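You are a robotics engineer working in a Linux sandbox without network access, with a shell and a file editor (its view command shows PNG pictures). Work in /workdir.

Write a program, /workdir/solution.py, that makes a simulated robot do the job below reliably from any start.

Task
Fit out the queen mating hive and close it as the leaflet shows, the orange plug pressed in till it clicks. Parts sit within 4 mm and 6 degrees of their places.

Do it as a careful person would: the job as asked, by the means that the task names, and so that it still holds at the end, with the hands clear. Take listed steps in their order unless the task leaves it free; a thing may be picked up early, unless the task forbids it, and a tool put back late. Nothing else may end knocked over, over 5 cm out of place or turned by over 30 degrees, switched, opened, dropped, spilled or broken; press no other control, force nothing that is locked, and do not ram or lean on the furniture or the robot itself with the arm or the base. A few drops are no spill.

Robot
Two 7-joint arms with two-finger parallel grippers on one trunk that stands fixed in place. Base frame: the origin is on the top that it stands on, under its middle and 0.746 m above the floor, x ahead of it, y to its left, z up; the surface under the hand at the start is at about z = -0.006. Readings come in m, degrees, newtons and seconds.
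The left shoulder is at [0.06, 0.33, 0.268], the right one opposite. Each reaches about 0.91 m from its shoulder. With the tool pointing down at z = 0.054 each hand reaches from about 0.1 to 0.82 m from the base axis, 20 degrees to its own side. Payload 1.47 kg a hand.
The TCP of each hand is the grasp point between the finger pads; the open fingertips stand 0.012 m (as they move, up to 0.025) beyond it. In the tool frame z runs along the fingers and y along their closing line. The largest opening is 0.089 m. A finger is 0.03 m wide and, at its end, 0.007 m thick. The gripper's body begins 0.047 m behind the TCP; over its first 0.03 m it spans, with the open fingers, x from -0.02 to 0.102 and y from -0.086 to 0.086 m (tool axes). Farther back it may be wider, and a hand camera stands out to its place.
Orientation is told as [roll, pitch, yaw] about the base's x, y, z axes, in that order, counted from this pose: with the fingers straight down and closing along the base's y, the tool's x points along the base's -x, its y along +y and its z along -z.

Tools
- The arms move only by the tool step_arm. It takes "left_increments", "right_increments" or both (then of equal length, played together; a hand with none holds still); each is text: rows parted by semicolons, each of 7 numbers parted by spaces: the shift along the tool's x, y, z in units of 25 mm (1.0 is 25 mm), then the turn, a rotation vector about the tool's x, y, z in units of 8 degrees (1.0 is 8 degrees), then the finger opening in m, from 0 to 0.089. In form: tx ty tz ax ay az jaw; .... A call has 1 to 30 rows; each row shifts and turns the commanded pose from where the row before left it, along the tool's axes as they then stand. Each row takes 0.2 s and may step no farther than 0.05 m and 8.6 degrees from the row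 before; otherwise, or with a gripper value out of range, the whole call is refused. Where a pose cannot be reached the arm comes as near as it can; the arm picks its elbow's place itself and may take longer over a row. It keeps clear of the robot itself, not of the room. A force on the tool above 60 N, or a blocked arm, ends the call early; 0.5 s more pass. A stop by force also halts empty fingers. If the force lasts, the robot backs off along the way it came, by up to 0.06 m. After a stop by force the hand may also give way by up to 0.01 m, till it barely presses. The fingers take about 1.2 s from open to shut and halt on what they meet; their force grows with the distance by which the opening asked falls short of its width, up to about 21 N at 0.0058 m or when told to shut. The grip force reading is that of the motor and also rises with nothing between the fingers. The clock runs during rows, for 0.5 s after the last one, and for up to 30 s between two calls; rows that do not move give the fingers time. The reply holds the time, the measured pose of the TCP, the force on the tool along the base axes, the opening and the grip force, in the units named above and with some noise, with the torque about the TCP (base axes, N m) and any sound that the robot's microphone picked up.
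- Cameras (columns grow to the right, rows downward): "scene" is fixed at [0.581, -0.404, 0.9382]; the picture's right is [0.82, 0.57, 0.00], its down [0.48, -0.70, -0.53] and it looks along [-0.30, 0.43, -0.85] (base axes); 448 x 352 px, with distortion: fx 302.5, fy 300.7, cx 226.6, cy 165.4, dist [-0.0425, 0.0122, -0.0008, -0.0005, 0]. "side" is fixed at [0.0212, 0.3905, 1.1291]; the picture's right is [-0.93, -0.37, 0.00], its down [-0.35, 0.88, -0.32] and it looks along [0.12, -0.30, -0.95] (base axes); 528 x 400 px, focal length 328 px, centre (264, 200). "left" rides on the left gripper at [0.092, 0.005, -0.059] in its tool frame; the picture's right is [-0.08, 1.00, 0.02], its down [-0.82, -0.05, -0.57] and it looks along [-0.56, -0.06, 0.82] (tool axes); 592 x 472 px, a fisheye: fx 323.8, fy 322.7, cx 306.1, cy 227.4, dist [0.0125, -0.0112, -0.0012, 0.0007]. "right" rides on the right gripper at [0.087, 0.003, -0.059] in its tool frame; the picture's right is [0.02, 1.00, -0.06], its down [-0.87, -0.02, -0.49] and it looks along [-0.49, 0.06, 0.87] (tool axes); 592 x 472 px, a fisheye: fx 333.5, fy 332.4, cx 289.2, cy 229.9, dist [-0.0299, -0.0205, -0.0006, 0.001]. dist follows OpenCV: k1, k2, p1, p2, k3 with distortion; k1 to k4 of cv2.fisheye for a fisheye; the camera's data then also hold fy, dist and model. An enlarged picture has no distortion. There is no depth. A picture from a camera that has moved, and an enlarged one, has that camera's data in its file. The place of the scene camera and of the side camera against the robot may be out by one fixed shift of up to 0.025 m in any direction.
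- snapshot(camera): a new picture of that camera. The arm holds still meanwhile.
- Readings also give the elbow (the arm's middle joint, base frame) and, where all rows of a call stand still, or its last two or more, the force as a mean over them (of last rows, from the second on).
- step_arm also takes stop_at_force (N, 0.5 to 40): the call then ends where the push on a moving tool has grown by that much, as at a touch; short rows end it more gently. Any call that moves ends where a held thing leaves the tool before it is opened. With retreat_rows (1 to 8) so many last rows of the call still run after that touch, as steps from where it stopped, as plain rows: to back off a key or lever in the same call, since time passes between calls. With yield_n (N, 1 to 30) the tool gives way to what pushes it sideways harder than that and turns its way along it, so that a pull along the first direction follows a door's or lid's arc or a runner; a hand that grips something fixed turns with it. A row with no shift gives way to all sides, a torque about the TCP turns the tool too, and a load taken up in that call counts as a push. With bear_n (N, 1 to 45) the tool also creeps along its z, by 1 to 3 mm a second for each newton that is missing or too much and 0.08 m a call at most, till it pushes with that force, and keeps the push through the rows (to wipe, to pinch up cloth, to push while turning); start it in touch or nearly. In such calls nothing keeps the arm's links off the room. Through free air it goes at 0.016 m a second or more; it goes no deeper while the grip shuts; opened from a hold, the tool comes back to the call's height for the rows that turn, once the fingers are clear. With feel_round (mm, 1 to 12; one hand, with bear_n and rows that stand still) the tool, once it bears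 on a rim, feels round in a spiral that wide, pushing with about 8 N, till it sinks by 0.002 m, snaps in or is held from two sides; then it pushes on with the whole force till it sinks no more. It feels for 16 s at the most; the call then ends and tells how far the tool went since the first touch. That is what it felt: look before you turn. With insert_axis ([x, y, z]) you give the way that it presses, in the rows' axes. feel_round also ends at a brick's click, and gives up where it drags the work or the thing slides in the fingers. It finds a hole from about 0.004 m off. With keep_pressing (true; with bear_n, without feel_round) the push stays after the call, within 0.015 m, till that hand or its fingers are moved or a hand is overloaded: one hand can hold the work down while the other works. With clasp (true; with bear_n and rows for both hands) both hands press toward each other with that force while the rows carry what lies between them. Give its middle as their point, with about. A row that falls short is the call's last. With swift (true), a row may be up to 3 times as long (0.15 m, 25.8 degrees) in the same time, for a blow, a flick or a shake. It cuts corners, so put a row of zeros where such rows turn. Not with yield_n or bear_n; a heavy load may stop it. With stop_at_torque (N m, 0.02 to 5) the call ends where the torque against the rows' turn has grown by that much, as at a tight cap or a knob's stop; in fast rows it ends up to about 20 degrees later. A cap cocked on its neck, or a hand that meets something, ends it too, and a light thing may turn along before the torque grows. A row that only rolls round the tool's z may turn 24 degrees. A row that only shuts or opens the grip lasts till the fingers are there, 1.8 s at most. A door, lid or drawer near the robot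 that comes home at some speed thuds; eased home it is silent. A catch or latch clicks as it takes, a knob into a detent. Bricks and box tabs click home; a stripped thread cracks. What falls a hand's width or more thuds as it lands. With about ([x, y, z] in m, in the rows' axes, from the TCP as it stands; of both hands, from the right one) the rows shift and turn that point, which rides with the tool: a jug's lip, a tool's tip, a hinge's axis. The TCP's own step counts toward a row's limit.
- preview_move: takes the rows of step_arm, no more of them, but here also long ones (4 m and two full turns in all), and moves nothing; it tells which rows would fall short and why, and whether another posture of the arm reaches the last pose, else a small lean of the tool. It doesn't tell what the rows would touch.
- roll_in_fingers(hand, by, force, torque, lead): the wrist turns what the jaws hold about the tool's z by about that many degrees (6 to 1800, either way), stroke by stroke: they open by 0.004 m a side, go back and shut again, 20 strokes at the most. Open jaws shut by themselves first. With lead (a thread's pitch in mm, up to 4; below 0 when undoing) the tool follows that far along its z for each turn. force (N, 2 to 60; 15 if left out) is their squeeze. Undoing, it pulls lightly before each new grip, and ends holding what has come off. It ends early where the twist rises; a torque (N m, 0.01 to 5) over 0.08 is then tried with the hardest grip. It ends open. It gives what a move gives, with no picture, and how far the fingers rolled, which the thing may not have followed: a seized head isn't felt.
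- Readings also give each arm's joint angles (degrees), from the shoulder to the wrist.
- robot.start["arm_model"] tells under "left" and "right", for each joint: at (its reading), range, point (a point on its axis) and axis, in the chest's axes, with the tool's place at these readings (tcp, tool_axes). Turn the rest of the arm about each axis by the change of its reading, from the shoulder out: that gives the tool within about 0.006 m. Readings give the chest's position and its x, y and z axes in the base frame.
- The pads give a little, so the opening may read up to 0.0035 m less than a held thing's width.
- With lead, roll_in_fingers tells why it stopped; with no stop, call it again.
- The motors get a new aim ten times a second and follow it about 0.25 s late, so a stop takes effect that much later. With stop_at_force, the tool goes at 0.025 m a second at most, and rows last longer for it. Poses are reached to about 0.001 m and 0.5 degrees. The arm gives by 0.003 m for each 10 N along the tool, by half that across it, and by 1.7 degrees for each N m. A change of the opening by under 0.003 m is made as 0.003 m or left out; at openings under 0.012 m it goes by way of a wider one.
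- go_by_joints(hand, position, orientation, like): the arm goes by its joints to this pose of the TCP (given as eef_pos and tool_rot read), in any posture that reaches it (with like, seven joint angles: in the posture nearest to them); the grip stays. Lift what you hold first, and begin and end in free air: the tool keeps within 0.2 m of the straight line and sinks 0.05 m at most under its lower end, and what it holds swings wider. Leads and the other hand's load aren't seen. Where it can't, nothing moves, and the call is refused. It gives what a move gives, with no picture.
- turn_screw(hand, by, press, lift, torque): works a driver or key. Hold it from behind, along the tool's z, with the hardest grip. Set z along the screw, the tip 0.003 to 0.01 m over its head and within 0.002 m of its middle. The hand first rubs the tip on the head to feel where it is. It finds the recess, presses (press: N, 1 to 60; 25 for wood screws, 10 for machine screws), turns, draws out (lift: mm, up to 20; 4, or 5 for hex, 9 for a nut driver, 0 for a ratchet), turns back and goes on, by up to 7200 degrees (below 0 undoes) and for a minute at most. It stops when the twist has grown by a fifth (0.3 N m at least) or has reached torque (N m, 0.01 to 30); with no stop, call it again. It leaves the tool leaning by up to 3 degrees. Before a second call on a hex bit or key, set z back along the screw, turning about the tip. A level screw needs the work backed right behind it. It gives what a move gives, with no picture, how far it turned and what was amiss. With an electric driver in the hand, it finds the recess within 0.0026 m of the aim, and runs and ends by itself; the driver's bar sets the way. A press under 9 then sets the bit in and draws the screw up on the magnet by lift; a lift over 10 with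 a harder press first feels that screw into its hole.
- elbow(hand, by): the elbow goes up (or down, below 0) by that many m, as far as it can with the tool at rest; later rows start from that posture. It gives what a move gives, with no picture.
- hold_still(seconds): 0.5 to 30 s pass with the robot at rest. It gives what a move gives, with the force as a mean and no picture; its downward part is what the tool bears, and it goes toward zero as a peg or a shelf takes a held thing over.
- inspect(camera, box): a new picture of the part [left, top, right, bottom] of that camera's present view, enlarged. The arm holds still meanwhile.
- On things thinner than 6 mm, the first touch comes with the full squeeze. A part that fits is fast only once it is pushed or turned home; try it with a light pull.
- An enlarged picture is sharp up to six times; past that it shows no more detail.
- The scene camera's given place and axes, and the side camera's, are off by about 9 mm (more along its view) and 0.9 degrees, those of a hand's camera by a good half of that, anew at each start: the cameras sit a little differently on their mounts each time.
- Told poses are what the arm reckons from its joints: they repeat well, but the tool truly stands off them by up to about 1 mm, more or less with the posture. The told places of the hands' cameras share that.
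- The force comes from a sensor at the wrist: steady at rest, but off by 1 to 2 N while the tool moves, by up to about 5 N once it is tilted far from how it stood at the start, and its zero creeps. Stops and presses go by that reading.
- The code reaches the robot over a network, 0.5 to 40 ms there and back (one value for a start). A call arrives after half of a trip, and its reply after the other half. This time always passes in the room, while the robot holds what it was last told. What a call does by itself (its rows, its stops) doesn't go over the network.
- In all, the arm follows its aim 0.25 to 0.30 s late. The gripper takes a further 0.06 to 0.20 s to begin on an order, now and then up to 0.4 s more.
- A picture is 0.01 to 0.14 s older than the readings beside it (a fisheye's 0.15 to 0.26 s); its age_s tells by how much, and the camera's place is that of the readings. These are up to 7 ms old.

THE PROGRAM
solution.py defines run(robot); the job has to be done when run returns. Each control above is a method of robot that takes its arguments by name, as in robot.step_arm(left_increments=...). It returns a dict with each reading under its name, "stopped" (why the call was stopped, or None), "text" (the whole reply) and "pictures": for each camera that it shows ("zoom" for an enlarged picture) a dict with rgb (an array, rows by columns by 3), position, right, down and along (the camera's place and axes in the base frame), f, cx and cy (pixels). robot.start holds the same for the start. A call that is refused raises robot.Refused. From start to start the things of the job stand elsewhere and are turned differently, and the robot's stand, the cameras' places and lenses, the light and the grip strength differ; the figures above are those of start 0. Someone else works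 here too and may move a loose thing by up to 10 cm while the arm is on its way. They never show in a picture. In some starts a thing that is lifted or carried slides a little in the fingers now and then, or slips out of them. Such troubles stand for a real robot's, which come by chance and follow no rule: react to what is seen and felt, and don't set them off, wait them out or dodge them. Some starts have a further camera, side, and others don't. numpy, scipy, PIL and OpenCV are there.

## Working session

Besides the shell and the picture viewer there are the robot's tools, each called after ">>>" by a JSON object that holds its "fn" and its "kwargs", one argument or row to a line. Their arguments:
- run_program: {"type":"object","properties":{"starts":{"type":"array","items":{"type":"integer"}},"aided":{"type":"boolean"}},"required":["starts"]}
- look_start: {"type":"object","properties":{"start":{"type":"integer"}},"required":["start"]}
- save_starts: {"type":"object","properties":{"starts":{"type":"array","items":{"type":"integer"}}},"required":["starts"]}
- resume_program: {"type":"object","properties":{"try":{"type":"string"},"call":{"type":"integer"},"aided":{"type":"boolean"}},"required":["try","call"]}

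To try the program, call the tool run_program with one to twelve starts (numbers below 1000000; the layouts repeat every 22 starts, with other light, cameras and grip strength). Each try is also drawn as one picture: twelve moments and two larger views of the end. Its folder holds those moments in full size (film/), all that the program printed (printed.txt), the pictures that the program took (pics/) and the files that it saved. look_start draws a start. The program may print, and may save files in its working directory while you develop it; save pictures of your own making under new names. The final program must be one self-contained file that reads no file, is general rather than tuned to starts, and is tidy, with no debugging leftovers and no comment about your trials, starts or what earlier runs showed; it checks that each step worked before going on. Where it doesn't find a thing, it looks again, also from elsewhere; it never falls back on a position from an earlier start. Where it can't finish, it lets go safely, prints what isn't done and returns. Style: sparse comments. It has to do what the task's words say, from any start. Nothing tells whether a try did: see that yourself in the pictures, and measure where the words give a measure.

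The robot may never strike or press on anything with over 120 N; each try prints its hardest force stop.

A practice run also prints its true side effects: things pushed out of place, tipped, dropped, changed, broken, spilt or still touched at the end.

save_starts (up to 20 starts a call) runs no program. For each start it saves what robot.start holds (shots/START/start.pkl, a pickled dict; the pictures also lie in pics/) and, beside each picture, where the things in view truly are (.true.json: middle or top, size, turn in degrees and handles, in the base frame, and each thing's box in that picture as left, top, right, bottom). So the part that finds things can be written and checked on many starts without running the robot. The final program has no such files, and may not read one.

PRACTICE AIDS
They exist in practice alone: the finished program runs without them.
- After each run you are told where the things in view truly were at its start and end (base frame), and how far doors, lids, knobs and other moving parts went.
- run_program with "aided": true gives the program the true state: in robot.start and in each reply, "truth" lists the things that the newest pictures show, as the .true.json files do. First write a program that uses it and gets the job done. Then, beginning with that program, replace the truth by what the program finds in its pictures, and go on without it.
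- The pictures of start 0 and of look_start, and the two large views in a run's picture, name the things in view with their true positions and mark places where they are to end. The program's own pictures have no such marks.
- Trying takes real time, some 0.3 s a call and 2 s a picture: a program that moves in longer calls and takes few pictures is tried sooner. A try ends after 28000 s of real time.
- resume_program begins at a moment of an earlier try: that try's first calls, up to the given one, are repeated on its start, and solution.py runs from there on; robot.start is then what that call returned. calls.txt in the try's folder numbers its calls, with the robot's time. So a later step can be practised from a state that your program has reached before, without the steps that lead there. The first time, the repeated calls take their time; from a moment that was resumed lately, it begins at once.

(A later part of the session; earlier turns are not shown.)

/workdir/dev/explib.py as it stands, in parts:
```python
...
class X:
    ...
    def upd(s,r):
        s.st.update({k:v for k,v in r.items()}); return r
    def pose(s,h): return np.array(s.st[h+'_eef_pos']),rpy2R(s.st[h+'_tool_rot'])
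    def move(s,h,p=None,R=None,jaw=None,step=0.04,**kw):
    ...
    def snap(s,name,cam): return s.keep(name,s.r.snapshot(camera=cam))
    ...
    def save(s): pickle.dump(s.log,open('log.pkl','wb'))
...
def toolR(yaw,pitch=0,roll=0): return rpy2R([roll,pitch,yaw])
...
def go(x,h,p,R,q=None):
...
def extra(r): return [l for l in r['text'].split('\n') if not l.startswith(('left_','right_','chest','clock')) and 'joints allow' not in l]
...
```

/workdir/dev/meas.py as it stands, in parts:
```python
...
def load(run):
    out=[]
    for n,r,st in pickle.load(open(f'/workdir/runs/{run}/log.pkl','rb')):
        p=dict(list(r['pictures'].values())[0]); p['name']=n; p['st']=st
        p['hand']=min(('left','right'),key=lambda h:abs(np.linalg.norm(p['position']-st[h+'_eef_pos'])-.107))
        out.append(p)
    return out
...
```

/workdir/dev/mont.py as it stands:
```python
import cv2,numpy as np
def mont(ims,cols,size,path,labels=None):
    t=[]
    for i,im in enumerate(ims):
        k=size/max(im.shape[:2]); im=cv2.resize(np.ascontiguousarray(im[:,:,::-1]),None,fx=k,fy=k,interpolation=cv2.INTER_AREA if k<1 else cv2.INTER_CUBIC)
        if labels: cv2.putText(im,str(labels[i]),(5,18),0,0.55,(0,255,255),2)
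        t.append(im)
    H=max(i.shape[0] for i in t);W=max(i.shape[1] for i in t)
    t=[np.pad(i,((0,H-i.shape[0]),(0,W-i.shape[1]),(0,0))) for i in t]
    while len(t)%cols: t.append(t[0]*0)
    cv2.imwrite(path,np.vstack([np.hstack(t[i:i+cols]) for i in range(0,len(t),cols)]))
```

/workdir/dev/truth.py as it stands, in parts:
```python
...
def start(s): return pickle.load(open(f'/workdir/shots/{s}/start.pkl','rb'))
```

>>> {"fn": "run_program", "kwargs": {
  "starts": [0,19,13],
  "aided": true
}}

```text
start 0: the program ran to its end; ended at 54 s after 33 calls; force stops 0; side effects: hive frame1 is still touched; picture: runs/008_start0/film.png
truly, at the start (base frame, m): blue hive box middle [0.348, 0.046, 0.057], turned -175.0 degrees; comb frame middle [0.43, -0.218, 0.058], turned 74.0 degrees; comb frame middle [0.417, -0.265, 0.058], turned 74.0 degrees; comb frame middle [0.404, -0.313, 0.058], turned 74.0 degrees; comb frame middle [0.39, -0.361, 0.058], turned -93.0 degrees; wire queen excluder middle [0.443, -0.173, 0.055], turned -106.0 degrees; white syrup feeder middle [0.021, -0.202, 0.046], turned 87.0 degrees; cork float middle [0.234, -0.27, 0.043], turned 162.0 degrees; cork float middle [0.091, 0.03, 0.043], turned 145.0 degrees; crown board middle [0.204, 0.497, 0.009], turned 151.0 degrees; narrow feeder lid middle [0.301, 0.321, 0.009], turned 116.0 degrees; hive roof middle [0.518, 0.447, 0.036], turned -120.0 degrees; orange queen cell plug middle [0.394, 0.194, 0.003], turned -93.0 degrees; plug block middle [0.285, 0.185, 0.012], turned -98.0 degrees; frame stand middle [0.417, -0.264, 0.042], turned -106.0 degrees; leaflet middle [0.665, -0.087, 0.131], turned -91.0 degrees
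truly, at the end (base frame, m): blue hive box middle [0.348, 0.046, 0.057], turned -175.0 degrees; comb frame middle [0.436, -0.214, 0.058], turned 75.0 degrees; comb frame middle [0.427, -0.264, 0.054], turned 73.0 degrees; comb frame middle [0.411, -0.308, 0.058], turned 76.0 degrees; comb frame middle [0.399, -0.351, 0.058], turned -92.0 degrees; wire queen excluder middle [0.449, -0.166, 0.057], turned -105.0 degrees; white syrup feeder middle [0.021, -0.202, 0.046], turned 87.0 degrees; cork float middle [0.234, -0.27, 0.043], turned 162.0 degrees; cork float middle [0.091, 0.03, 0.043], turned 145.0 degrees; crown board middle [0.204, 0.497, 0.009], turned 151.0 degrees; narrow feeder lid middle [0.301, 0.321, 0.009], turned 116.0 degrees; hive roof middle [0.518, 0.447, 0.036], turned -120.0 degrees; orange queen cell plug middle [0.394, 0.194, 0.003], turned -93.0 degrees; frame stand middle [0.425, -0.256, 0.042], turned -105.0 degrees; leaflet middle [0.665, -0.087, 0.131], turned -91.0 degrees; plug block middle [0.285, 0.185, 0.012], turned -98.0 degrees
 ] [0.5, -1.0, -6.8] [0.0, -0.05, 0.09] 0.0099 21.4 | other [-1.0, 0.1, 3.8] 0.1276 24.5 None []
left 0 0 -0.08 0 0 0 0 {} [ 443.2 -172.5  109.8] [1.3, -1.7, -8.9] [0.04, -0.06, 0.09] 0.0099 21.1 | other [-2.1, -0.1, 6.4] 0.1284 25.3 None []
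left 0 0 -0.08 0 0 0 0 {} [ 443.4 -172.4  111.5] [1.6, -1.7, -9.9] [0.01, -0.06, 0.06] 0.0099 20.6 | other [-2.8, -0.1, 8.2] 0.1296 26.0 None []
left 0 0 -0.08 0 0 0 0 {} [ 443.7 -172.1  112.9] [1.8, -1.6, -10.7] [-0.01, -0.06, 0.06] 0.0099 21.0 | other [-3.2, 0.0, 9.5] 0.1302 26.8 None []
left 0 0 -0.08 0 0 0 0 {} [ 443.7 -172.4  114.1] [2.8, -1.9, -11.7] [0.0, -0.07, 0.11] 0.0099 20.5 | other [-4.4, -0.3, 11.3] 0.1309 27.6 None []
left 0 0 -0.08 0 0 0 0 {} [ 443.7 -172.2  115.2] [2.3, -1.3, -12.7] [0.0, -0.07, 0.04] 0.0099 20.6 | other [-4.1, 0.0, 12.7] 0.1316 28.3 None []
left 0 0 -0.08 0 0 0 0 {} [ 443.9 -172.3  116.8] [3.3, -2.5, -13.5] [0.0, -0.06, 0.11] 0.0099 21.1 | other [-5.2, -0.2, 14.1] 0.1322 29.1 None []
left 0 0 -0.08 0 0 0 0 {} [ 443.9 -172.1  118.3] [3.7, -2.8, -14.6] [0.01, -0.07, 0.11] 0.0099 20.8 | other [-5.9, 0.2, 15.7] 0.133 29.8 None []
left 0 0 -0.08 0 0 0 0 {} [ 444.2 -172.2  119.5] [4.4, -3.9, -15.9] [-0.01, -0.09, 0.09] 0.0099 20.8 | other [-6.3, 0.0, 17.1] 0.1338 30.6 None []
[3.8, -2.6, -14.9] [0.4443, -0.1716, 0.1206]
[3.5, -2.0, -14.3] [0.4444, -0.1714, 0.1209]
[3.4, -1.7, -13.8] [0.4445, -0.1714, 0.1211]
left 0 0 -0.1 0 0 0 0;0 0 - {} [ 444.2 -171.8  124.8] [5.6, -5.1, -18.7] [-0.02, -0.04, 0.15] 0.0099 20.8 | other [-8.3, -0.2, 21.2] 0.1356 48.4 None []
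left 0 0 -0.1 0 0 0 0;0 0 - {} [ 444.8 -171.2  131.6] [5.1, -3.7, -19.1] [0.02, -0.1, 0.18] 0.0099 20.7 | other [-6.9, 0.9, 24.4] 0.138 49.6 None []
left 0 0 -0.1 0 0 0 0;0 0 - {} [ 444.4 -170.7  138.8] [4.4, -2.5, -19.1] [0.01, -0.17, 0.18] 0.0104 20.5 | other [-6.8, 0.8, 25.4] 0.1387 50.8 None []
left 0 0 -0.1 0 0 0 0;0 0 - {} [ 444.1 -170.7  146.2] [3.6, -1.4, -19.3] [-0.03, -0.12, 0.15] 0.0099 21.1 | other [-6.4, -0.3, 26.2] 0.1393 51.9 None []
left 0 0 -0.1 0 0 0 0;0 0 - {} [ 443.7 -170.6  154.1] [3.3, -0.4, -19.2] [-0.07, -0.1, 0.11] 0.0104 20.9 | other [-5.6, -0.7, 26.4] 0.14 53.1 None []
left 0 0 -0.1 0 0 0 0;0 0 - {} [ 444.2 -173.9  174.9] [0.0, 0.1, -0.1] [-0.03, 0.01, 0.0] 0.0 16.9 | other [-0.2, -1.3, 2.0] 0.1266 54.2 stopped in row 3 (left hand): the held thing left the tool; the commanded pose is now the measured one ['stopped in row 3 (left hand): the held thing left the tool; the commanded pose is now the measured one']

start 19: the program ran to its end; ended at 57 s after 36 calls; force stops 1, the hardest at 62 N; side effects: hive frame1 is still touched; hive excluder is still touched; picture: runs/008_start19/film.png
truly, at the start (base frame, m): blue hive box middle [0.394, 0.113, 0.065], turned 14.0 degrees; comb frame middle [0.436, -0.129, 0.065], turned -96.0 degrees; comb frame middle [0.432, -0.178, 0.065], turned -96.0 degrees; comb frame middle [0.427, -0.227, 0.065], turned -96.0 degrees; comb frame middle [0.422, -0.275, 0.065], turned -96.0 degrees; wire queen excluder middle [0.441, -0.084, 0.063], turned -96.0 degrees; white syrup feeder middle [0.205, -0.214, 0.054], turned -60.0 degrees; cork float middle [0.173, -0.032, 0.05], turned -3.0 degrees; cork float middle [0.095, 0.005, 0.05], turned -55.0 degrees; crown board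 middle [0.107, 0.581, 0.014], turned 93.0 degrees; narrow feeder lid middle [0.152, 0.162, 0.014], turned -18.0 degrees; hive roof middle [0.451, 0.507, 0.042], turned -106.0 degrees; orange queen cell plug middle [0.246, 0.425, 0.01], turned 58.0 degrees; frame stand middle [0.432, -0.177, 0.048], turned -96.0 degrees; plug block middle [0.239, 0.291, 0.02], turned -147.0 degrees; leaflet middle [0.697, 0.206, 0.138], turned -96.0 degrees
truly, at the end (base frame, m): blue hive box middle [0.394, 0.113, 0.065], turned 14.0 degrees; comb frame middle [0.443, -0.113, 0.12], turned -92.0 degrees; comb frame middle [0.441, -0.158, 0.103], turned -92.0 degrees; comb frame middle [0.439, -0.206, 0.089], turned -92.0 degrees; comb frame middle [0.438, -0.252, 0.073], turned -92.0 degrees; wire queen excluder middle [0.445, -0.075, 0.134], turned -94.0 degrees; white syrup feeder middle [0.205, -0.214, 0.054], turned -60.0 degrees; cork float middle [0.173, -0.032, 0.05], turned -3.0 degrees; cork float middle [0.095, 0.005, 0.05], turned -55.0 degrees; crown board middle [0.107, 0.581, 0.014], turned 93.0 degrees; narrow feeder lid middle [0.152, 0.162, 0.014], turned -18.0 degrees; hive roof middle [0.451, 0.507, 0.042], turned -106.0 degrees; orange queen cell plug middle [0.246, 0.425, 0.01], turned 58.0 degrees; frame stand middle [0.442, -0.153, 0.089], turned -92.0 degrees; leaflet middle [0.697, 0.206, 0.138], turned -96.0 degrees
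[2.9, -1.0, -11.0] [0.15, -0.03, 0.15] 0.0108 27.9 | other [-4.2, -1.2, 9.9] 0.1441 26.9 None []
left 0 0 -0.08 0 0 0 0 {} [441.8 -83.  126.8] [2.2, 0.3, -12.0] [0.14, -0.1, 0.09] 0.0108 27.8 | other [-4.4, -1.9, 11.5] 0.1451 27.7 None []
left 0 0 -0.08 0 0 0 0 {} [441.5 -82.6 128.1] [3.3, -0.3, -13.0] [0.09, -0.05, 0.16] 0.0108 27.9 | other [-5.2, -1.7, 12.9] 0.1459 28.5 None []
left 0 0 -0.08 0 0 0 0 {} [441.8 -82.6 129.8] [3.8, -0.4, -14.5] [0.1, -0.09, 0.17] 0.0108 27.7 | other [-6.0, -2.5, 14.7] 0.1465 29.2 None []
left 0 0 -0.08 0 0 0 0 {} [441.4 -82.6 130.9] [4.6, -1.8, -15.6] [0.07, -0.08, 0.2] 0.0108 27.8 | other [-6.7, -2.3, 15.6] 0.147 30.0 None []
[4.0, -0.7, -14.2] [0.4416, -0.0822, 0.1319]
[3.3, 0.7, -12.9] [0.4418, -0.0822, 0.1324]
[3.0, 1.2, -12.2] [0.4417, -0.0822, 0.1328]
left 0 0 -0.1 0 0 0 0;0 0 - {} [441.3 -81.7 137.3] [4.4, -1.3, -16.3] [0.16, -0.15, 0.24] 0.0108 28.4 | other [-6.6, -2.0, 18.1] 0.1485 47.8 None []
left 0 0 -0.1 0 0 0 0;0 0 - {} [441.7 -81.2 143.2] [5.0, -1.0, -18.9] [0.2, -0.18, 0.26] 0.0108 27.9 | other [-7.6, -1.7, 23.4] 0.1517 49.0 None []
left 0 0 -0.1 0 0 0 0;0 0 - {} [441.8 -80.8 148.3] [5.9, -1.9, -21.8] [0.16, -0.23, 0.32] 0.0108 28.2 | other [-8.3, -1.5, 28.2] 0.1541 50.1 None []
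left 0 0 -0.1 0 0 0 0;0 0 - {} [441.8 -80.  159.2] [8.4, -3.5, -26.4] [0.23, -0.26, 0.51] 0.0112 28.1 | other [-10.1, 0.1, 37.5] 0.1596 51.3 None []
left 0 0 -0.1 0 0 0 0;0 0 - {} [441.8 -80.2 164.3] [8.5, -4.2, -30.1] [0.14, -0.27, 0.59] 0.0112 28.1 | other [-11.8, -0.5, 42.0] 0.1618 52.5 None []
left 0 0 -0.1 0 0 0 0;0 0 - {} [442.1 -80.  170.2] [9.3, -4.9, -32.7] [0.17, -0.29, 0.61] 0.0116 28.0 | other [-12.7, -1.3, 46.9] 0.1646 53.7 None []
left 0 0 -0.1 0 0 0 0;0 0 - {} [441.8 -79.5 175.7] [10.3, -5.9, -34.8] [0.16, -0.24, 0.7] 0.0116 28.0 | other [-13.3, -0.6, 50.8] 0.1672 54.8 None []
left 0 0 -0.1 0 0 0 0;0 0 - {} [441.3 -79.6 181.6] [10.3, -6.7, -37.9] [0.17, -0.29, 0.81] 0.0116 27.7 | other [-13.8, -0.4, 55.4] 0.1698 56.0 None []
left 0 0 -0.1 0 0 0 0;0 0 - {} [442.1 -79.2 190.7] [1.5, 0.6, -6.2] [0.03, -0.09, 0.07] 0.0112 27.8 | other [-1.6, 0.6, 3.7] 0.1735 57.3 stopped in row 3 (right hand): the force on the tool passed its limit at 62 N (the readings are from after the stop); the commanded pose is now the measured one ['stops so far: 1, the hardest at 62 N', 'stopped in row 3 (right hand): the force on the tool passed its limit at 62 N (the readings are from after the stop); the commanded pose is now the measured one']

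start 13: the program ran to its end; ended at 53 s after 31 calls; force stops 0; side effects: hive frame1 is still touched; picture: runs/008_start13/film.png
truly, at the start (base frame, m): blue hive box middle [0.349, 0.11, 0.057], turned -1.0 degrees; comb frame middle [0.371, -0.16, 0.055], turned 90.0 degrees; comb frame middle [0.365, -0.21, 0.055], turned -97.0 degrees; comb frame middle [0.361, -0.25, 0.055], turned 83.0 degrees; comb frame middle [0.357, -0.292, 0.055], turned 79.0 degrees; wire queen excluder middle [0.376, -0.112, 0.055], turned -96.0 degrees; white syrup feeder middle [0.086, -0.198, 0.046], turned -147.0 degrees; cork float middle [0.163, 0.087, 0.042], turned 84.0 degrees; cork float middle [0.218, -0.081, 0.042], turned 84.0 degrees; crown board middle [0.239, 0.46, 0.007], turned -91.0 degrees; narrow feeder lid middle [0.519, 0.146, 0.007], turned -1.0 degrees; hive roof middle [0.491, 0.415, 0.035], turned -95.0 degrees; orange queen cell plug middle [0.343, 0.273, 0.0], turned -84.0 degrees; frame stand middle [0.365, -0.209, 0.04], turned -96.0 degrees; plug block middle [0.269, 0.324, 0.01], turned -89.0 degrees; leaflet middle [0.708, 0.114, 0.131], turned -95.0 degrees
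truly, at the end (base frame, m): blue hive box middle [0.349, 0.11, 0.057], turned -1.0 degrees; comb frame middle [0.374, -0.155, 0.055], turned 90.0 degrees; comb frame middle [0.369, -0.208, 0.055], turned -97.0 degrees; comb frame middle [0.364, -0.244, 0.055], turned 83.0 degrees; comb frame middle [0.36, -0.287, 0.055], turned 79.0 degrees; wire queen excluder middle [0.379, -0.108, 0.057], turned -96.0 degrees; white syrup feeder middle [0.086, -0.198, 0.046], turned -147.0 degrees; cork float middle [0.163, 0.087, 0.042], turned 84.0 degrees; cork float middle [0.218, -0.081, 0.042], turned 84.0 degrees; crown board middle [0.239, 0.46, 0.007], turned -91.0 degrees; narrow feeder lid middle [0.519, 0.146, 0.007], turned -1.0 degrees; hive roof middle [0.491, 0.415, 0.035], turned -95.0 degrees; frame stand middle [0.369, -0.203, 0.04], turned -96.0 degrees; leaflet middle [0.708, 0.114, 0.131], turned -95.0 degrees
1.6  108.5] [-0.2, 1.6, 0.0] [0.1, -0.04, 0.06] 0.0109 23.3 | other [0.6, 0.0, 2.3] 0.1308 23.7 None []
left 0 0 -0.08 0 0 0 0 {} [ 375.  -111.5  108.6] [0.7, -0.7, -4.4] [0.02, -0.08, 0.09] 0.0109 23.1 | other [0.2, -0.1, 2.5] 0.1308 24.5 None []
left 0 0 -0.08 0 0 0 0 {} [ 375.2 -111.6  109.2] [-0.6, -0.3, -8.0] [0.11, -0.12, 0.07] 0.0109 22.7 | other [-0.6, -0.7, 3.9] 0.1312 25.2 None []
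left 0 0 -0.08 0 0 0 0 {} [ 375.  -111.6  111.2] [0.0, -1.3, -10.1] [0.14, -0.12, 0.05] 0.0109 23.1 | other [-2.0, -1.1, 6.3] 0.1322 26.0 None []
left 0 0 -0.08 0 0 0 0 {} [ 375.1 -111.6  112.9] [0.6, -1.0, -10.8] [0.12, -0.05, 0.06] 0.0109 23.2 | other [-2.5, -1.2, 8.2] 0.1332 26.8 None []
left 0 0 -0.08 0 0 0 0 {} [ 375.3 -111.4  114.8] [1.0, -1.5, -12.7] [0.12, -0.08, 0.04] 0.0109 23.2 | other [-3.2, -1.2, 10.6] 0.134 27.5 None []
left 0 0 -0.08 0 0 0 0 {} [ 375.2 -111.5  115.7] [0.9, -0.1, -13.3] [0.11, -0.1, 0.05] 0.0109 22.9 | other [-3.9, -2.0, 12.0] 0.1344 28.3 None []
left 0 0 -0.08 0 0 0 0 {} [ 375.6 -111.7  117.2] [1.9, -0.2, -14.6] [0.04, -0.14, 0.05] 0.0109 22.6 | other [-4.8, -2.3, 13.6] 0.1352 29.1 None []
left 0 0 -0.08 0 0 0 0 {} [ 375.7 -111.3  119.1] [2.1, -1.5, -15.8] [0.09, -0.14, 0.07] 0.0109 23.3 | other [-5.3, -2.0, 15.3] 0.1361 29.8 None []
left 0 0 -0.08 0 0 0 0 {} [ 375.2 -111.2  120.4] [3.8, -2.4, -17.3] [0.12, -0.06, 0.16] 0.0109 23.2 | other [-6.5, -1.8, 17.7] 0.1369 30.6 None []
left 0 0 -0.08 0 0 0 0 {} [ 375.8 -111.4  121.7] [4.2, -3.0, -18.7] [0.09, -0.1, 0.11] 0.0109 22.7 | other [-6.9, -2.3, 18.7] 0.1375 31.3 None []
[3.5, -1.0, -16.8] [0.3756, -0.111, 0.1223]
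[3.3, -0.6, -16.1] [0.3757, -0.1108, 0.1227]
[3.2, 0.0, -15.3] [0.3759, -0.1108, 0.123]
left 0 0 -0.1 0 0 0 0;0 0 - {} [ 375.4 -111.   127. ] [4.7, -3.1, -21.2] [0.04, -0.13, 0.1] 0.0109 23.2 | other [-8.3, -2.9, 23.1] 0.1393 49.2 None []
left 0 0 -0.1 0 0 0 0;0 0 - {} [ 374.9 -110.7  141.3] [2.4, -1.4, -20.2] [0.11, -0.25, 0.02] 0.0109 22.7 | other [-6.9, -2.6, 23.8] 0.1402 50.3 None []
left 0 0 -0.1 0 0 0 0;0 0 - {} [ 374.7 -110.8  148.2] [2.2, -1.9, -20.8] [0.05, -0.18, 0.02] 0.0109 22.4 | other [-6.1, -3.1, 24.4] 0.1405 51.5 None []
left 0 0 -0.1 0 0 0 0;0 0 - {} [ 375.5 -112.4  160.5] [-0.5, -0.3, 0.2] [0.06, -0.09, 0.0] 0.0 18.3 | other [-0.2, -0.2, 1.5] 0.1307 53.2 stopped in row 3 (left hand): the held thing left the tool; the commanded pose is now the measured one ['stopped in row 3 (left hand): the held thing left the tool; the commanded pose is now the measured one']
```

```bash
cd /workdir; cat dev/explib.py > solution.py; cat >> solution.py <<'E'
def run(robot):
    import time
    np.set_printoptions(suppress=True,linewidth=200)
    x=X(robot); x.yaw={}
    T=robot.start['truth']; g=lambda n:[t for t in T if n in t['name']]
    def raw(h,rows,**kw):
        p=x.pose(h)[0]; r=x.upd(robot.step_arm(**{h+'_increments':rows},**kw)); o='left' if h=='right' else 'right'
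        print(h,rows[:22],kw,np.round((x.pose(h)[0])*1000,1),r[h+'_contact_force'],r[h+'_wrist_torque'],r[h+'_finger_gap'],r[h+'_grip_force'],r['clock'],r['stopped'],extra(r))
        return r
    def tr():
        r=x.snap('a','right'); print([(t['name'][:5],t['centre'],t['yaw']) for t in r['truth'] if 'excl' in t['name'] or 'stand' in t['name']])
    st=g('stand')[0]; e=g('exclu')[0]; a=np.radians(st['yaw']); ax=np.array([np.cos(a),np.sin(a),0]); ay=np.cross([0,0,1],ax)
    pe=np.array(e['centre'][:2]+[st['foot_top_z'][1]]); pb=np.array(st['centre'][:2]+[st['foot_top_z'][1]])-ax*st['size'][0]/2
    R=toolR(st['yaw']-90); h='right'
    mid=(pe+ax*0.005+pb)/2+ay*0.037
    x.move(h,jaw=0.062)
    go(x,h,mid+[0,0,0.15],R)
    x.move(h,mid+[0,0,0.012],R,stop_at_force=5)
    raw(h,'0 0 0 0 0 0 0'); tr()
    for i in range(8):
        t=time.time(); r=x.upd(robot.hold_still(seconds=10)); print(r[h+'_contact_force'],r[h+'_wrist_torque'],r[h+'_finger_gap'],r[h+'_grip_force'],time.time()-t)
    tr()
    x.move(h,jaw=0.062); x.move(h,mid+[0,0,0.1],R); x.move(h,jaw=0)
    r=x.snap('a',h); T=r['truth']
    st=g('stand')[0]; e=g('exclu')[0]; a=np.radians(st['yaw']); ax=np.array([np.cos(a),np.sin(a),0]); ay=np.cross([0,0,1],ax)
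    pb=np.array(st['centre'][:2]+[st['foot_top_z'][1]])-ax*st['size'][0]/2
    mid=pb+ax*(0.0115+0.009)-ay*0.037
    x.move(h,mid+[0,0,0.1],R); x.move(h,mid+[0,0,0.017],R,stop_at_force=8)
    raw(h,'0 0 0 0 0 0 0.089'); tr()
    for i in range(12):
        t=time.time(); r=x.upd(robot.hold_still(seconds=10)); print(r[h+'_contact_force'],r[h+'_wrist_torque'],r[h+'_finger_gap'],r[h+'_grip_force'],time.time()-t)
    tr()
    x.save()
E
```

```text
(no output)
```

>>> {"fn": "run_program", "kwargs": {
  "starts": [0,19],
  "aided": true
}}

```text
start 0: the program ran to its end; ended at 240 s after 35 calls; force stops 0; side effects: none; picture: runs/009_start0/film.png
truly, at the start (base frame, m): blue hive box middle [0.348, 0.046, 0.057], turned -175.0 degrees; comb frame middle [0.43, -0.218, 0.058], turned 74.0 degrees; comb frame middle [0.417, -0.265, 0.058], turned 74.0 degrees; comb frame middle [0.404, -0.313, 0.058], turned 74.0 degrees; comb frame middle [0.39, -0.361, 0.058], turned -93.0 degrees; wire queen excluder middle [0.443, -0.173, 0.055], turned -106.0 degrees; white syrup feeder middle [0.021, -0.202, 0.046], turned 87.0 degrees; cork float middle [0.234, -0.27, 0.043], turned 162.0 degrees; cork float middle [0.091, 0.03, 0.043], turned 145.0 degrees; crown board middle [0.204, 0.497, 0.009], turned 151.0 degrees; narrow feeder lid middle [0.301, 0.321, 0.009], turned 116.0 degrees; hive roof middle [0.518, 0.447, 0.036], turned -120.0 degrees; orange queen cell plug middle [0.394, 0.194, 0.003], turned -93.0 degrees; plug block middle [0.285, 0.185, 0.012], turned -98.0 degrees; frame stand middle [0.417, -0.264, 0.042], turned -106.0 degrees; leaflet middle [0.665, -0.087, 0.131], turned -91.0 degrees
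truly, at the end (base frame, m): blue hive box middle [0.348, 0.046, 0.057], turned -175.0 degrees; comb frame middle [0.428, -0.222, 0.058], turned 74.0 degrees; comb frame middle [0.414, -0.269, 0.058], turned 74.0 degrees; comb frame middle [0.4, -0.317, 0.058], turned 74.0 degrees; comb frame middle [0.386, -0.364, 0.058], turned -94.0 degrees; wire queen excluder middle [0.442, -0.175, 0.057], turned -105.0 degrees; white syrup feeder middle [0.021, -0.202, 0.046], turned 87.0 degrees; cork float middle [0.234, -0.27, 0.043], turned 162.0 degrees; cork float middle [0.091, 0.03, 0.043], turned 145.0 degrees; crown board middle [0.204, 0.497, 0.009], turned 151.0 degrees; narrow feeder lid middle [0.301, 0.321, 0.009], turned 116.0 degrees; hive roof middle [0.518, 0.447, 0.036], turned -120.0 degrees; orange queen cell plug middle [0.394, 0.194, 0.003], turned -93.0 degrees; frame stand middle [0.415, -0.268, 0.042], turned -106.0 degrees; leaflet middle [0.665, -0.087, 0.131], turned -91.0 degrees; plug block middle [0.285, 0.185, 0.012], turned -98.0 degrees
  go right [ 0.484 -0.165  0.241] [ 25.  -3.  -4. 118.  -0.  65.  38.] dq 0.3 e [ 0.2 -0.7 -0.5] 0.3 t 4.2 None []
right 0 0 0 0 0 0 0 {} [ 484.3 -164.   103.7] [0.3, 2.2, 1.3] [-0.16, 0.14, 0.05] 0.0468 21.0 17.2 None []
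[('wire ', [0.443, -0.174, 0.055], -105.0), ('frame', [0.417, -0.265, 0.042], -106.0)]
[0.2, 0.9, 1.1] [-0.16, 0.04, 0.06] 0.0447 20.5 10.468788385391235
[1.4, 2.6, 2.0] [-0.02, 0.15, 0.17] 0.0432 20.7 10.528551578521729
[1.6, 2.7, 2.3] [-0.08, 0.07, 0.07] 0.0421 20.7 10.112478256225586
[1.0, 2.9, 2.7] [-0.13, 0.01, -0.05] 0.0408 21.5 10.34915566444397
[0.7, 3.1, 3.2] [-0.11, 0.0, -0.06] 0.0395 21.0 11.03218388557434
[0.7, 3.4, 3.8] [-0.08, 0.1, 0.05] 0.0385 20.8 11.351614713668823
[0.5, 3.4, 4.0] [0.13, 0.12, 0.11] 0.0377 21.0 11.08407974243164
[0.4, 3.7, 3.5] [-0.23, -0.16, -0.12] 0.0364 20.9 11.196948528289795
[('wire ', [0.442, -0.175, 0.057], -105.0), ('frame', [0.415, -0.268, 0.042], -106.0)]
STOPPED stopped in row 3 (right hand): the force on the tool changed by as much as was asked; the commanded pose now lies on the row's line, as far along as the tool got
right 0 0 0 0 0 0 0.089 {} [ 411.5 -144.7  130.3] [-0.4, 0.4, 0.0] [-0.05, -0.06, -0.01] 0.0889 0.0 113.0 None []
[('wire ', [0.442, -0.175, 0.057], -105.0), ('frame', [0.415, -0.268, 0.042], -106.0)]
[-0.5, 0.3, 0.1] [-0.04, -0.07, -0.01] 0.0889 0.0 4.60989785194397
[-0.5, 0.5, 0.1] [-0.06, -0.07, -0.01] 0.0889 0.1 4.881911993026733
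[-0.5, 0.4, 0.1] [-0.05, -0.08, -0.01] 0.0889 0.0 4.905561923980713
[-0.3, 0.5, 0.0] [-0.07, -0.05, -0.01] 0.0889 0.0 5.1808762550354
[-0.3, 0.5, 0.0] [-0.06, -0.05, -0.01] 0.0889 0.2 4.978044033050537
[-0.3, 0.5, 0.0] [-0.06, -0.04, -0.01] 0.0889 0.0 4.860480308532715
[-0.3, 0.5, -0.1] [-0.06, -0.05, -0.01] 0.0889 0.0 5.044676303863525
[-0.4, 0.6, 0.0] [-0.07, -0.05, -0.01] 0.0889 0.1 5.572584629058838
[-0.4, 0.5, 0.0] [-0.06, -0.06, -0.01] 0.0889 0.0 5.17926025390625
[-0.4, 0.6, 0.1] [-0.07, -0.05, -0.01] 0.0889 0.0 4.966294765472412
[-0.2, 0.3, 0.1] [-0.03, -0.02, -0.01] 0.0889 0.1 4.5276618003845215
[-0.3, 0.4, 0.0] [-0.05, -0.05, -0.01] 0.0889 0.0 4.791290998458862
[('wire ', [0.442, -0.175, 0.057], -105.0), ('frame', [0.415, -0.268, 0.042], -106.0)]

start 19: the program ran to its end; ended at 239 s after 35 calls; force stops 0; side effects: none; picture: runs/009_start19/film.png
truly, at the start (base frame, m): blue hive box middle [0.394, 0.113, 0.065], turned 14.0 degrees; comb frame middle [0.436, -0.129, 0.065], turned -96.0 degrees; comb frame middle [0.432, -0.178, 0.065], turned -96.0 degrees; comb frame middle [0.427, -0.227, 0.065], turned -96.0 degrees; comb frame middle [0.422, -0.275, 0.065], turned -96.0 degrees; wire queen excluder middle [0.441, -0.084, 0.063], turned -96.0 degrees; white syrup feeder middle [0.205, -0.214, 0.054], turned -60.0 degrees; cork float middle [0.173, -0.032, 0.05], turned -3.0 degrees; cork float middle [0.095, 0.005, 0.05], turned -55.0 degrees; crown board middle [0.107, 0.581, 0.014], turned 93.0 degrees; narrow feeder lid middle [0.152, 0.162, 0.014], turned -18.0 degrees; hive roof middle [0.451, 0.507, 0.042], turned -106.0 degrees; orange queen cell plug middle [0.246, 0.425, 0.01], turned 58.0 degrees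; frame stand middle [0.432, -0.177, 0.048], turned -96.0 degrees; plug block middle [0.239, 0.291, 0.02], turned -147.0 degrees; leaflet middle [0.697, 0.206, 0.138], turned -96.0 degrees
truly, at the end (base frame, m): blue hive box middle [0.394, 0.113, 0.065], turned 14.0 degrees; comb frame middle [0.433, -0.14, 0.065], turned -97.0 degrees; comb frame middle [0.427, -0.189, 0.065], turned -97.0 degrees; comb frame middle [0.421, -0.238, 0.065], turned -97.0 degrees; comb frame middle [0.414, -0.286, 0.065], turned -97.0 degrees; wire queen excluder middle [0.439, -0.092, 0.068], turned -92.0 degrees; white syrup feeder middle [0.205, -0.214, 0.054], turned -60.0 degrees; cork float middle [0.173, -0.032, 0.05], turned -3.0 degrees; cork float middle [0.095, 0.005, 0.05], turned -55.0 degrees; crown board middle [0.107, 0.581, 0.014], turned 93.0 degrees; narrow feeder lid middle [0.152, 0.162, 0.014], turned -18.0 degrees; hive roof middle [0.451, 0.507, 0.042], turned -106.0 degrees; orange queen cell plug middle [0.246, 0.425, 0.01], turned 58.0 degrees; frame stand middle [0.427, -0.188, 0.048], turned -97.0 degrees; plug block middle [0.239, 0.291, 0.02], turned -147.0 degrees; leaflet middle [0.697, 0.206, 0.138], turned -96.0 degrees
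  go right [ 0.48  -0.069  0.248] [ 29.   4.   3. 109.  -0.  67.  38.] dq 0.2 e [-0.  -0.4 -0.2] 0.2 t 4.3 None []
right 0 0 0 0 0 0 0 {} [481.  -68.6 110.9] [-1.2, 0.4, 3.3] [-0.02, 0.19, 0.08] 0.0452 27.8 17.1 None []
[('wire ', [0.441, -0.086, 0.063], -96.0), ('frame', [0.431, -0.178, 0.048], -96.0)]
[-0.4, 1.6, 3.3] [0.13, 0.15, 0.08] 0.0412 27.9 11.136295795440674
[-0.5, 1.1, 4.0] [0.16, 0.16, 0.06] 0.0388 27.8 10.745651483535767
[0.3, 2.4, 3.4] [-0.02, 0.06, 0.01] 0.0372 28.1 10.347825288772583
[-0.4, 0.5, 5.6] [-0.13, 0.02, 0.01] 0.0344 27.8 12.62948203086853
[-0.7, 0.1, 6.3] [-0.17, 0.07, 0.0] 0.032 27.7 14.886069774627686
[-1.5, 1.3, 9.7] [-0.09, 0.16, -0.06] 0.03 28.1 14.64404296875
[-1.9, 0.5, 11.2] [-0.03, 0.16, -0.13] 0.028 28.2 13.865562200546265
[-1.9, 1.7, 11.9] [-0.21, 0.23, -0.16] 0.0268 28.0 14.66892409324646
[('wire ', [0.44, -0.088, 0.068], -92.0), ('frame', [0.427, -0.184, 0.048], -98.0)]
STOPPED stopped in row 3 (right hand): the force on the tool changed by as much as was asked; the commanded pose now lies on the row's line, as far along as the tool got
right 0 0 0 0 0 0 0.089 {} [406.5 -64.5 145.2] [-0.5, -0.3, -0.2] [0.04, -0.07, 0.0] 0.0888 0.0 112.4 None []
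[('wire ', [0.439, -0.092, 0.068], -92.0), ('frame', [0.427, -0.188, 0.048], -97.0)]
[-0.4, -0.4, -0.4] [0.06, -0.05, 0.0] 0.0888 0.1 4.865882158279419
[-0.4, -0.3, -0.4] [0.04, -0.05, 0.0] 0.0888 0.0 5.122881889343262
[-0.4, -0.4, -0.4] [0.05, -0.06, 0.0] 0.0888 0.1 5.028959512710571
[-0.4, -0.4, -0.4] [0.05, -0.05, 0.0] 0.0888 0.1 5.0650575160980225
[-0.6, -0.3, -0.2] [0.04, -0.08, 0.0] 0.0888 0.2 5.04278564453125
[-0.4, -0.3, -0.3] [0.03, -0.06, 0.0] 0.0888 0.2 4.715258836746216
[-0.4, -0.3, -0.3] [0.04, -0.05, 0.0] 0.0888 0.0 4.682862997055054
[-0.6, -0.4, -0.4] [0.06, -0.09, 0.0] 0.0888 0.0 4.918060779571533
[-0.5, -0.4, -0.4] [0.05, -0.07, 0.0] 0.0888 0.2 4.6718056201934814
[-0.5, -0.4, -0.4] [0.05, -0.06, 0.0] 0.0888 0.1 5.279812574386597
[-0.6, -0.4, -0.3] [0.05, -0.08, 0.0] 0.0888 0.0 4.621457099914551
[-0.4, -0.5, -0.4] [0.07, -0.06, 0.0] 0.0888 0.1 4.759326219558716
[('wire ', [0.439, -0.092, 0.068], -92.0), ('frame', [0.427, -0.188, 0.048], -97.0)]
```

```bash
cd /workdir; cat runs/009_start0/printed.txt runs/009_start19/printed.txt | cut -c1-250
```

```text
  go right [ 0.484 -0.165  0.241] [ 25.  -3.  -4. 118.  -0.  65.  38.] dq 0.3 e [ 0.2 -0.7 -0.5] 0.3 t 4.2 None []
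right 0 0 0 0 0 0 0 {} [ 484.3 -164.   103.7] [0.3, 2.2, 1.3] [-0.16, 0.14, 0.05] 0.0468 21.0 17.2 None []
[('wire ', [0.443, -0.174, 0.055], -105.0), ('frame', [0.417, -0.265, 0.042], -106.0)]
[0.2, 0.9, 1.1] [-0.16, 0.04, 0.06] 0.0447 20.5 10.468788385391235
[1.4, 2.6, 2.0] [-0.02, 0.15, 0.17] 0.0432 20.7 10.528551578521729
[1.6, 2.7, 2.3] [-0.08, 0.07, 0.07] 0.0421 20.7 10.112478256225586
[1.0, 2.9, 2.7] [-0.13, 0.01, -0.05] 0.0408 21.5 10.34915566444397
[0.7, 3.1, 3.2] [-0.11, 0.0, -0.06] 0.0395 21.0 11.03218388557434
[0.7, 3.4, 3.8] [-0.08, 0.1, 0.05] 0.0385 20.8 11.351614713668823
[0.5, 3.4, 4.0] [0.13, 0.12, 0.11] 0.0377 21.0 11.08407974243164
[0.4, 3.7, 3.5] [-0.23, -0.16, -0.12] 0.0364 20.9 11.196948528289795
[('wire ', [0.442, -0.175, 0.057], -105.0), ('frame', [0.415, -0.268, 0.042], -106.0)]
STOPPED stopped in row 3 (right hand): the force on the tool changed by as much as was asked; the commanded pose now lies on the row's line, as far along as the tool got
right 0 0 0 0 0 0 0.089 {} [ 411.5 -144.7  130.3] [-0.4, 0.4, 0.0] [-0.05, -0.06, -0.01] 0.0889 0.0 113.0 None []
[('wire ', [0.442, -0.175, 0.057], -105.0), ('frame', [0.415, -0.268, 0.042], -106.0)]
[-0.5, 0.3, 0.1] [-0.04, -0.07, -0.01] 0.0889 0.0 4.60989785194397
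[-0.5, 0.5, 0.1] [-0.06, -0.07, -0.01] 0.0889 0.1 4.881911993026733
[-0.5, 0.4, 0.1] [-0.05, -0.08, -0.01] 0.0889 0.0 4.905561923980713
[-0.3, 0.5, 0.0] [-0.07, -0.05, -0.01] 0.0889 0.0 5.1808762550354
[-0.3, 0.5, 0.0] [-0.06, -0.05, -0.01] 0.0889 0.2 4.978044033050537
[-0.3, 0.5, 0.0] [-0.06, -0.04, -0.01] 0.0889 0.0 4.860480308532715
[-0.3, 0.5, -0.1] [-0.06, -0.05, -0.01] 0.0889 0.0 5.044676303863525
[-0.4, 0.6, 0.0] [-0.07, -0.05, -0.01] 0.0889 0.1 5.572584629058838
[-0.4, 0.5, 0.0] [-0.06, -0.06, -0.01] 0.0889 0.0 5.17926025390625
[-0.4, 0.6, 0.1] [-0.07, -0.05, -0.01] 0.0889 0.0 4.966294765472412
[-0.2, 0.3, 0.1] [-0.03, -0.02, -0.01] 0.0889 0.1 4.5276618003845215
[-0.3, 0.4, 0.0] [-0.05, -0.05, -0.01] 0.0889 0.0 4.791290998458862
[('wire ', [0.442, -0.175, 0.057], -105.0), ('frame', [0.415, -0.268, 0.042], -106.0)]
  go right [ 0.48  -0.069  0.248] [ 29.   4.   3. 109.  -0.  67.  38.] dq 0.2 e [-0.  -0.4 -0.2] 0.2 t 4.3 None []
right 0 0 0 0 0 0 0 {} [481.  -68.6 110.9] [-1.2, 0.4, 3.3] [-0.02, 0.19, 0.08] 0.0452 27.8 17.1 None []
[('wire ', [0.441, -0.086, 0.063], -96.0), ('frame', [0.431, -0.178, 0.048], -96.0)]
[-0.4, 1.6, 3.3] [0.13, 0.15, 0.08] 0.0412 27.9 11.136295795440674
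[-0.5, 1.1, 4.0] [0.16, 0.16, 0.06] 0.0388 27.8 10.745651483535767
[0.3, 2.4, 3.4] [-0.02, 0.06, 0.01] 0.0372 28.1 10.347825288772583
[-0.4, 0.5, 5.6] [-0.13, 0.02, 0.01] 0.0344 27.8 12.62948203086853
[-0.7, 0.1, 6.3] [-0.17, 0.07, 0.0] 0.032 27.7 14.886069774627686
[-1.5, 1.3, 9.7] [-0.09, 0.16, -0.06] 0.03 28.1 14.64404296875
[-1.9, 0.5, 11.2] [-0.03, 0.16, -0.13] 0.028 28.2 13.865562200546265
[-1.9, 1.7, 11.9] [-0.21, 0.23, -0.16] 0.0268 28.0 14.66892409324646
[('wire ', [0.44, -0.088, 0.068], -92.0), ('frame', [0.427, -0.184, 0.048], -98.0)]
STOPPED stopped in row 3 (right hand): the force on the tool changed by as much as was asked; the commanded pose now lies on the row's line, as far along as the tool got
right 0 0 0 0 0 0 0.089 {} [406.5 -64.5 145.2] [-0.5, -0.3, -0.2] [0.04, -0.07, 0.0] 0.0888 0.0 112.4 None []
[('wire ', [0.439, -0.092, 0.068], -92.0), ('frame', [0.427, -0.188, 0.048], -97.0)]
[-0.4, -0.4, -0.4] [0.06, -0.05, 0.0] 0.0888 0.1 4.865882158279419
[-0.4, -0.3, -0.4] [0.04, -0.05, 0.0] 0.0888 0.0 5.122881889343262
[-0.4, -0.4, -0.4] [0.05, -0.06, 0.0] 0.0888 0.1 5.028959512710571
[-0.4, -0.4, -0.4] [0.05, -0.05, 0.0] 0.0888 0.1 5.0650575160980225
[-0.6, -0.3, -0.2] [0.04, -0.08, 0.0] 0.0888 0.2 5.04278564453125
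[-0.4, -0.3, -0.3] [0.03, -0.06, 0.0] 0.0888 0.2 4.715258836746216
[-0.4, -0.3, -0.3] [0.04, -0.05, 0.0] 0.0888 0.0 4.682862997055054
[-0.6, -0.4, -0.4] [0.06, -0.09, 0.0] 0.0888 0.0 4.918060779571533
[-0.5, -0.4, -0.4] [0.05, -0.07, 0.0] 0.0888 0.2 4.6718056201934814
[-0.5, -0.4, -0.4] [0.05, -0.06, 0.0] 0.0888 0.1 5.279812574386597
[-0.6, -0.4, -0.3] [0.05, -0.08, 0.0] 0.0888 0.0 4.621457099914551
[-0.4, -0.5, -0.4] [0.07, -0.06, 0.0] 0.0888 0.1 4.759326219558716
[('wire ', [0.439, -0.092, 0.068], -92.0), ('frame', [0.427, -0.188, 0.048], -97.0)]
```

```bash
cd /workdir/dev; python -c "
from meas import *
import pickle
V=load('009_start0')+load('009_start19')
for r in ('009_start0','009_start19'):
  for n,rr,st in pickle.load(open('../runs/'+r+'/log.pkl','rb')): print([t for t in rr['truth'] if 'excl' in t['name']])
mont([V[i]['rgb'] for i in (0,1,2,5,6,7)],3,640,'../view/b.jpg')
"
```

```text
[{'name': 'wire queen excluder', 'centre': [0.443, -0.174, 0.055], 'size': [0.01, 0.133, 0.103], 'yaw': -105.0, 'tilt': 2, 'foot_top_z': [0.003, 0.107]}]
[{'name': 'wire queen excluder', 'centre': [0.442, -0.175, 0.057], 'size': [0.01, 0.133, 0.103], 'yaw': -105.0, 'tilt': 14, 'foot_top_z': [0.006, 0.108]}]
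[{'name': 'wire queen excluder', 'centre': [0.442, -0.175, 0.057], 'size': [0.01, 0.133, 0.103], 'yaw': -105.0, 'tilt': 15, 'foot_top_z': [0.006, 0.108]}]
[{'name': 'wire queen excluder', 'centre': [0.442, -0.175, 0.057], 'size': [0.01, 0.133, 0.103], 'yaw': -105.0, 'tilt': 15, 'foot_top_z': [0.006, 0.108]}]
[{'name': 'wire queen excluder', 'centre': [0.442, -0.175, 0.057], 'size': [0.01, 0.133, 0.103], 'yaw': -105.0, 'tilt': 15, 'foot_top_z': [0.006, 0.108]}]
[{'name': 'wire queen excluder', 'centre': [0.441, -0.086, 0.063], 'size': [0.011, 0.141, 0.109], 'yaw': -96.0, 'tilt': 5, 'foot_top_z': [0.008, 0.117]}]
[{'name': 'wire queen excluder', 'centre': [0.44, -0.088, 0.068], 'size': [0.011, 0.141, 0.109], 'yaw': -92.0, 'tilt': 25, 'foot_top_z': [0.014, 0.122]}]
[{'name': 'wire queen excluder', 'centre': [0.44, -0.089, 0.068], 'size': [0.011, 0.141, 0.109], 'yaw': -92.0, 'tilt': 24, 'foot_top_z': [0.013, 0.122]}]
[{'name': 'wire queen excluder', 'centre': [0.439, -0.092, 0.068], 'size': [0.011, 0.141, 0.109], 'yaw': -92.0, 'tilt': 24, 'foot_top_z': [0.013, 0.122]}]
[{'name': 'wire queen excluder', 'centre': [0.439, -0.092, 0.068], 'size': [0.011, 0.141, 0.109], 'yaw': -92.0, 'tilt': 24, 'foot_top_z': [0.013, 0.122]}]
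```

View /workdir/view/b.jpg

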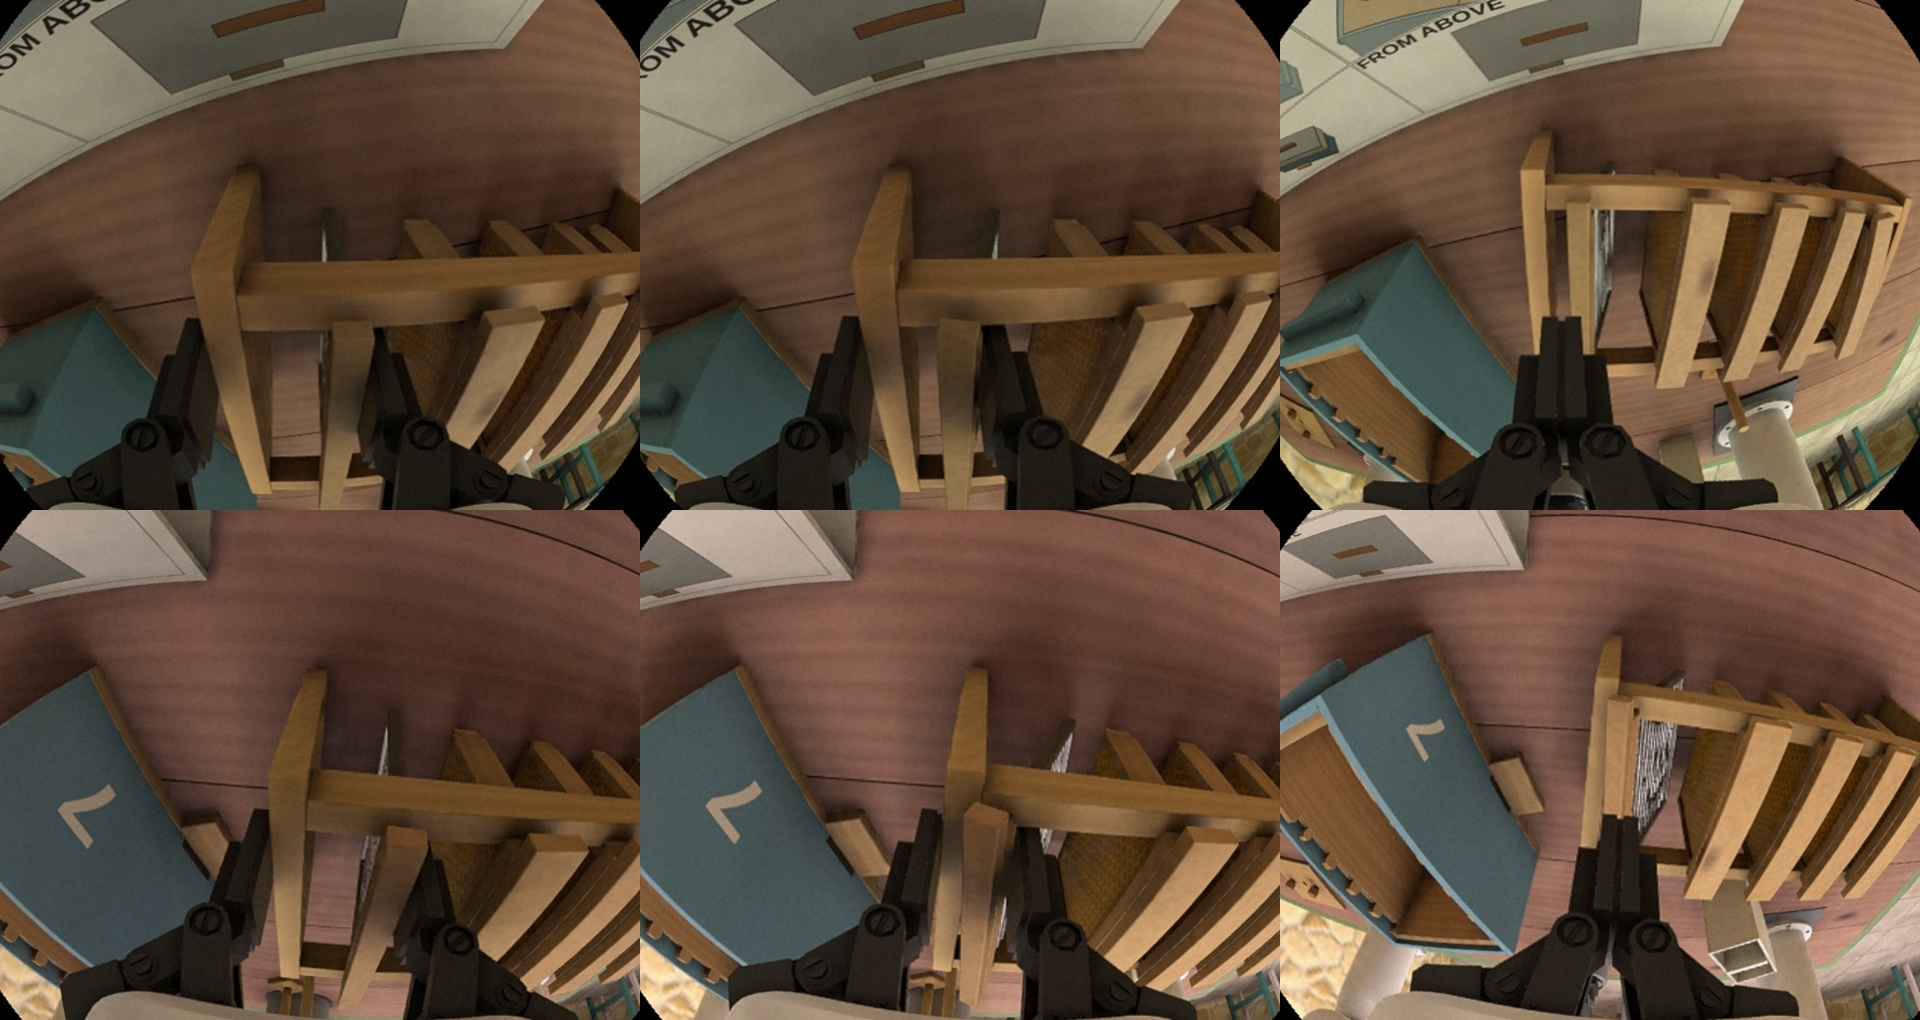

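```bash
cd /workdir; cat dev/explib.py > solution.py; cat >> solution.py <<'E'
def run(robot):
    import time
    np.set_printoptions(suppress=True,linewidth=200)
    x=X(robot); x.yaw={}
    T=robot.start['truth']; g=lambda n:[t for t in T if n in t['name']]
    def raw(h,rows,**kw):
        p=x.pose(h)[0]; r=x.upd(robot.step_arm(**{h+'_increments':rows},**kw)); o='left' if h=='right' else 'right'
        print(h,rows[:22],kw,np.round((x.pose(h)[0])*1000,1),r[h+'_contact_force'],r[h+'_wrist_torque'],r[h+'_finger_gap'],r[h+'_grip_force'],r['clock'],r['stopped'],extra(r))
        return r
    st=g('stand')[0]; e=g('exclu')[0]; a=np.radians(st['yaw']); ax=np.array([np.cos(a),np.sin(a),0]); ay=np.cross([0,0,1],ax)
    fr=sorted(g('comb'),key=lambda t:np.dot(t['centre'],ax))
    R=toolR(st['yaw']-180); h='right'
    x.move(h,jaw=0)
    for t in (e,fr[1]):
        p=np.array(t['centre'][:2]+[t['foot_top_z'][1]]); print(t)
        go(x,h,p+[0,0,0.10],R)
        x.move(h,p+[0,0,0.032],R); raw(h,'0 0 0.4 0 0 0 0',stop_at_force=3)
        for k in range(7):
            r=raw(h,'0 0 0.12 0 0 0 0')
            for i in range(3):
                r=x.upd(robot.hold_still(seconds=2)); print('   ',r[h+'_contact_force'],r[h+'_eef_pos'][2])
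            if r[h+'_contact_force'][2]>48: break
        x.move(h,p+[0,0,0.1],R)
E
```

```text
(no output)
```

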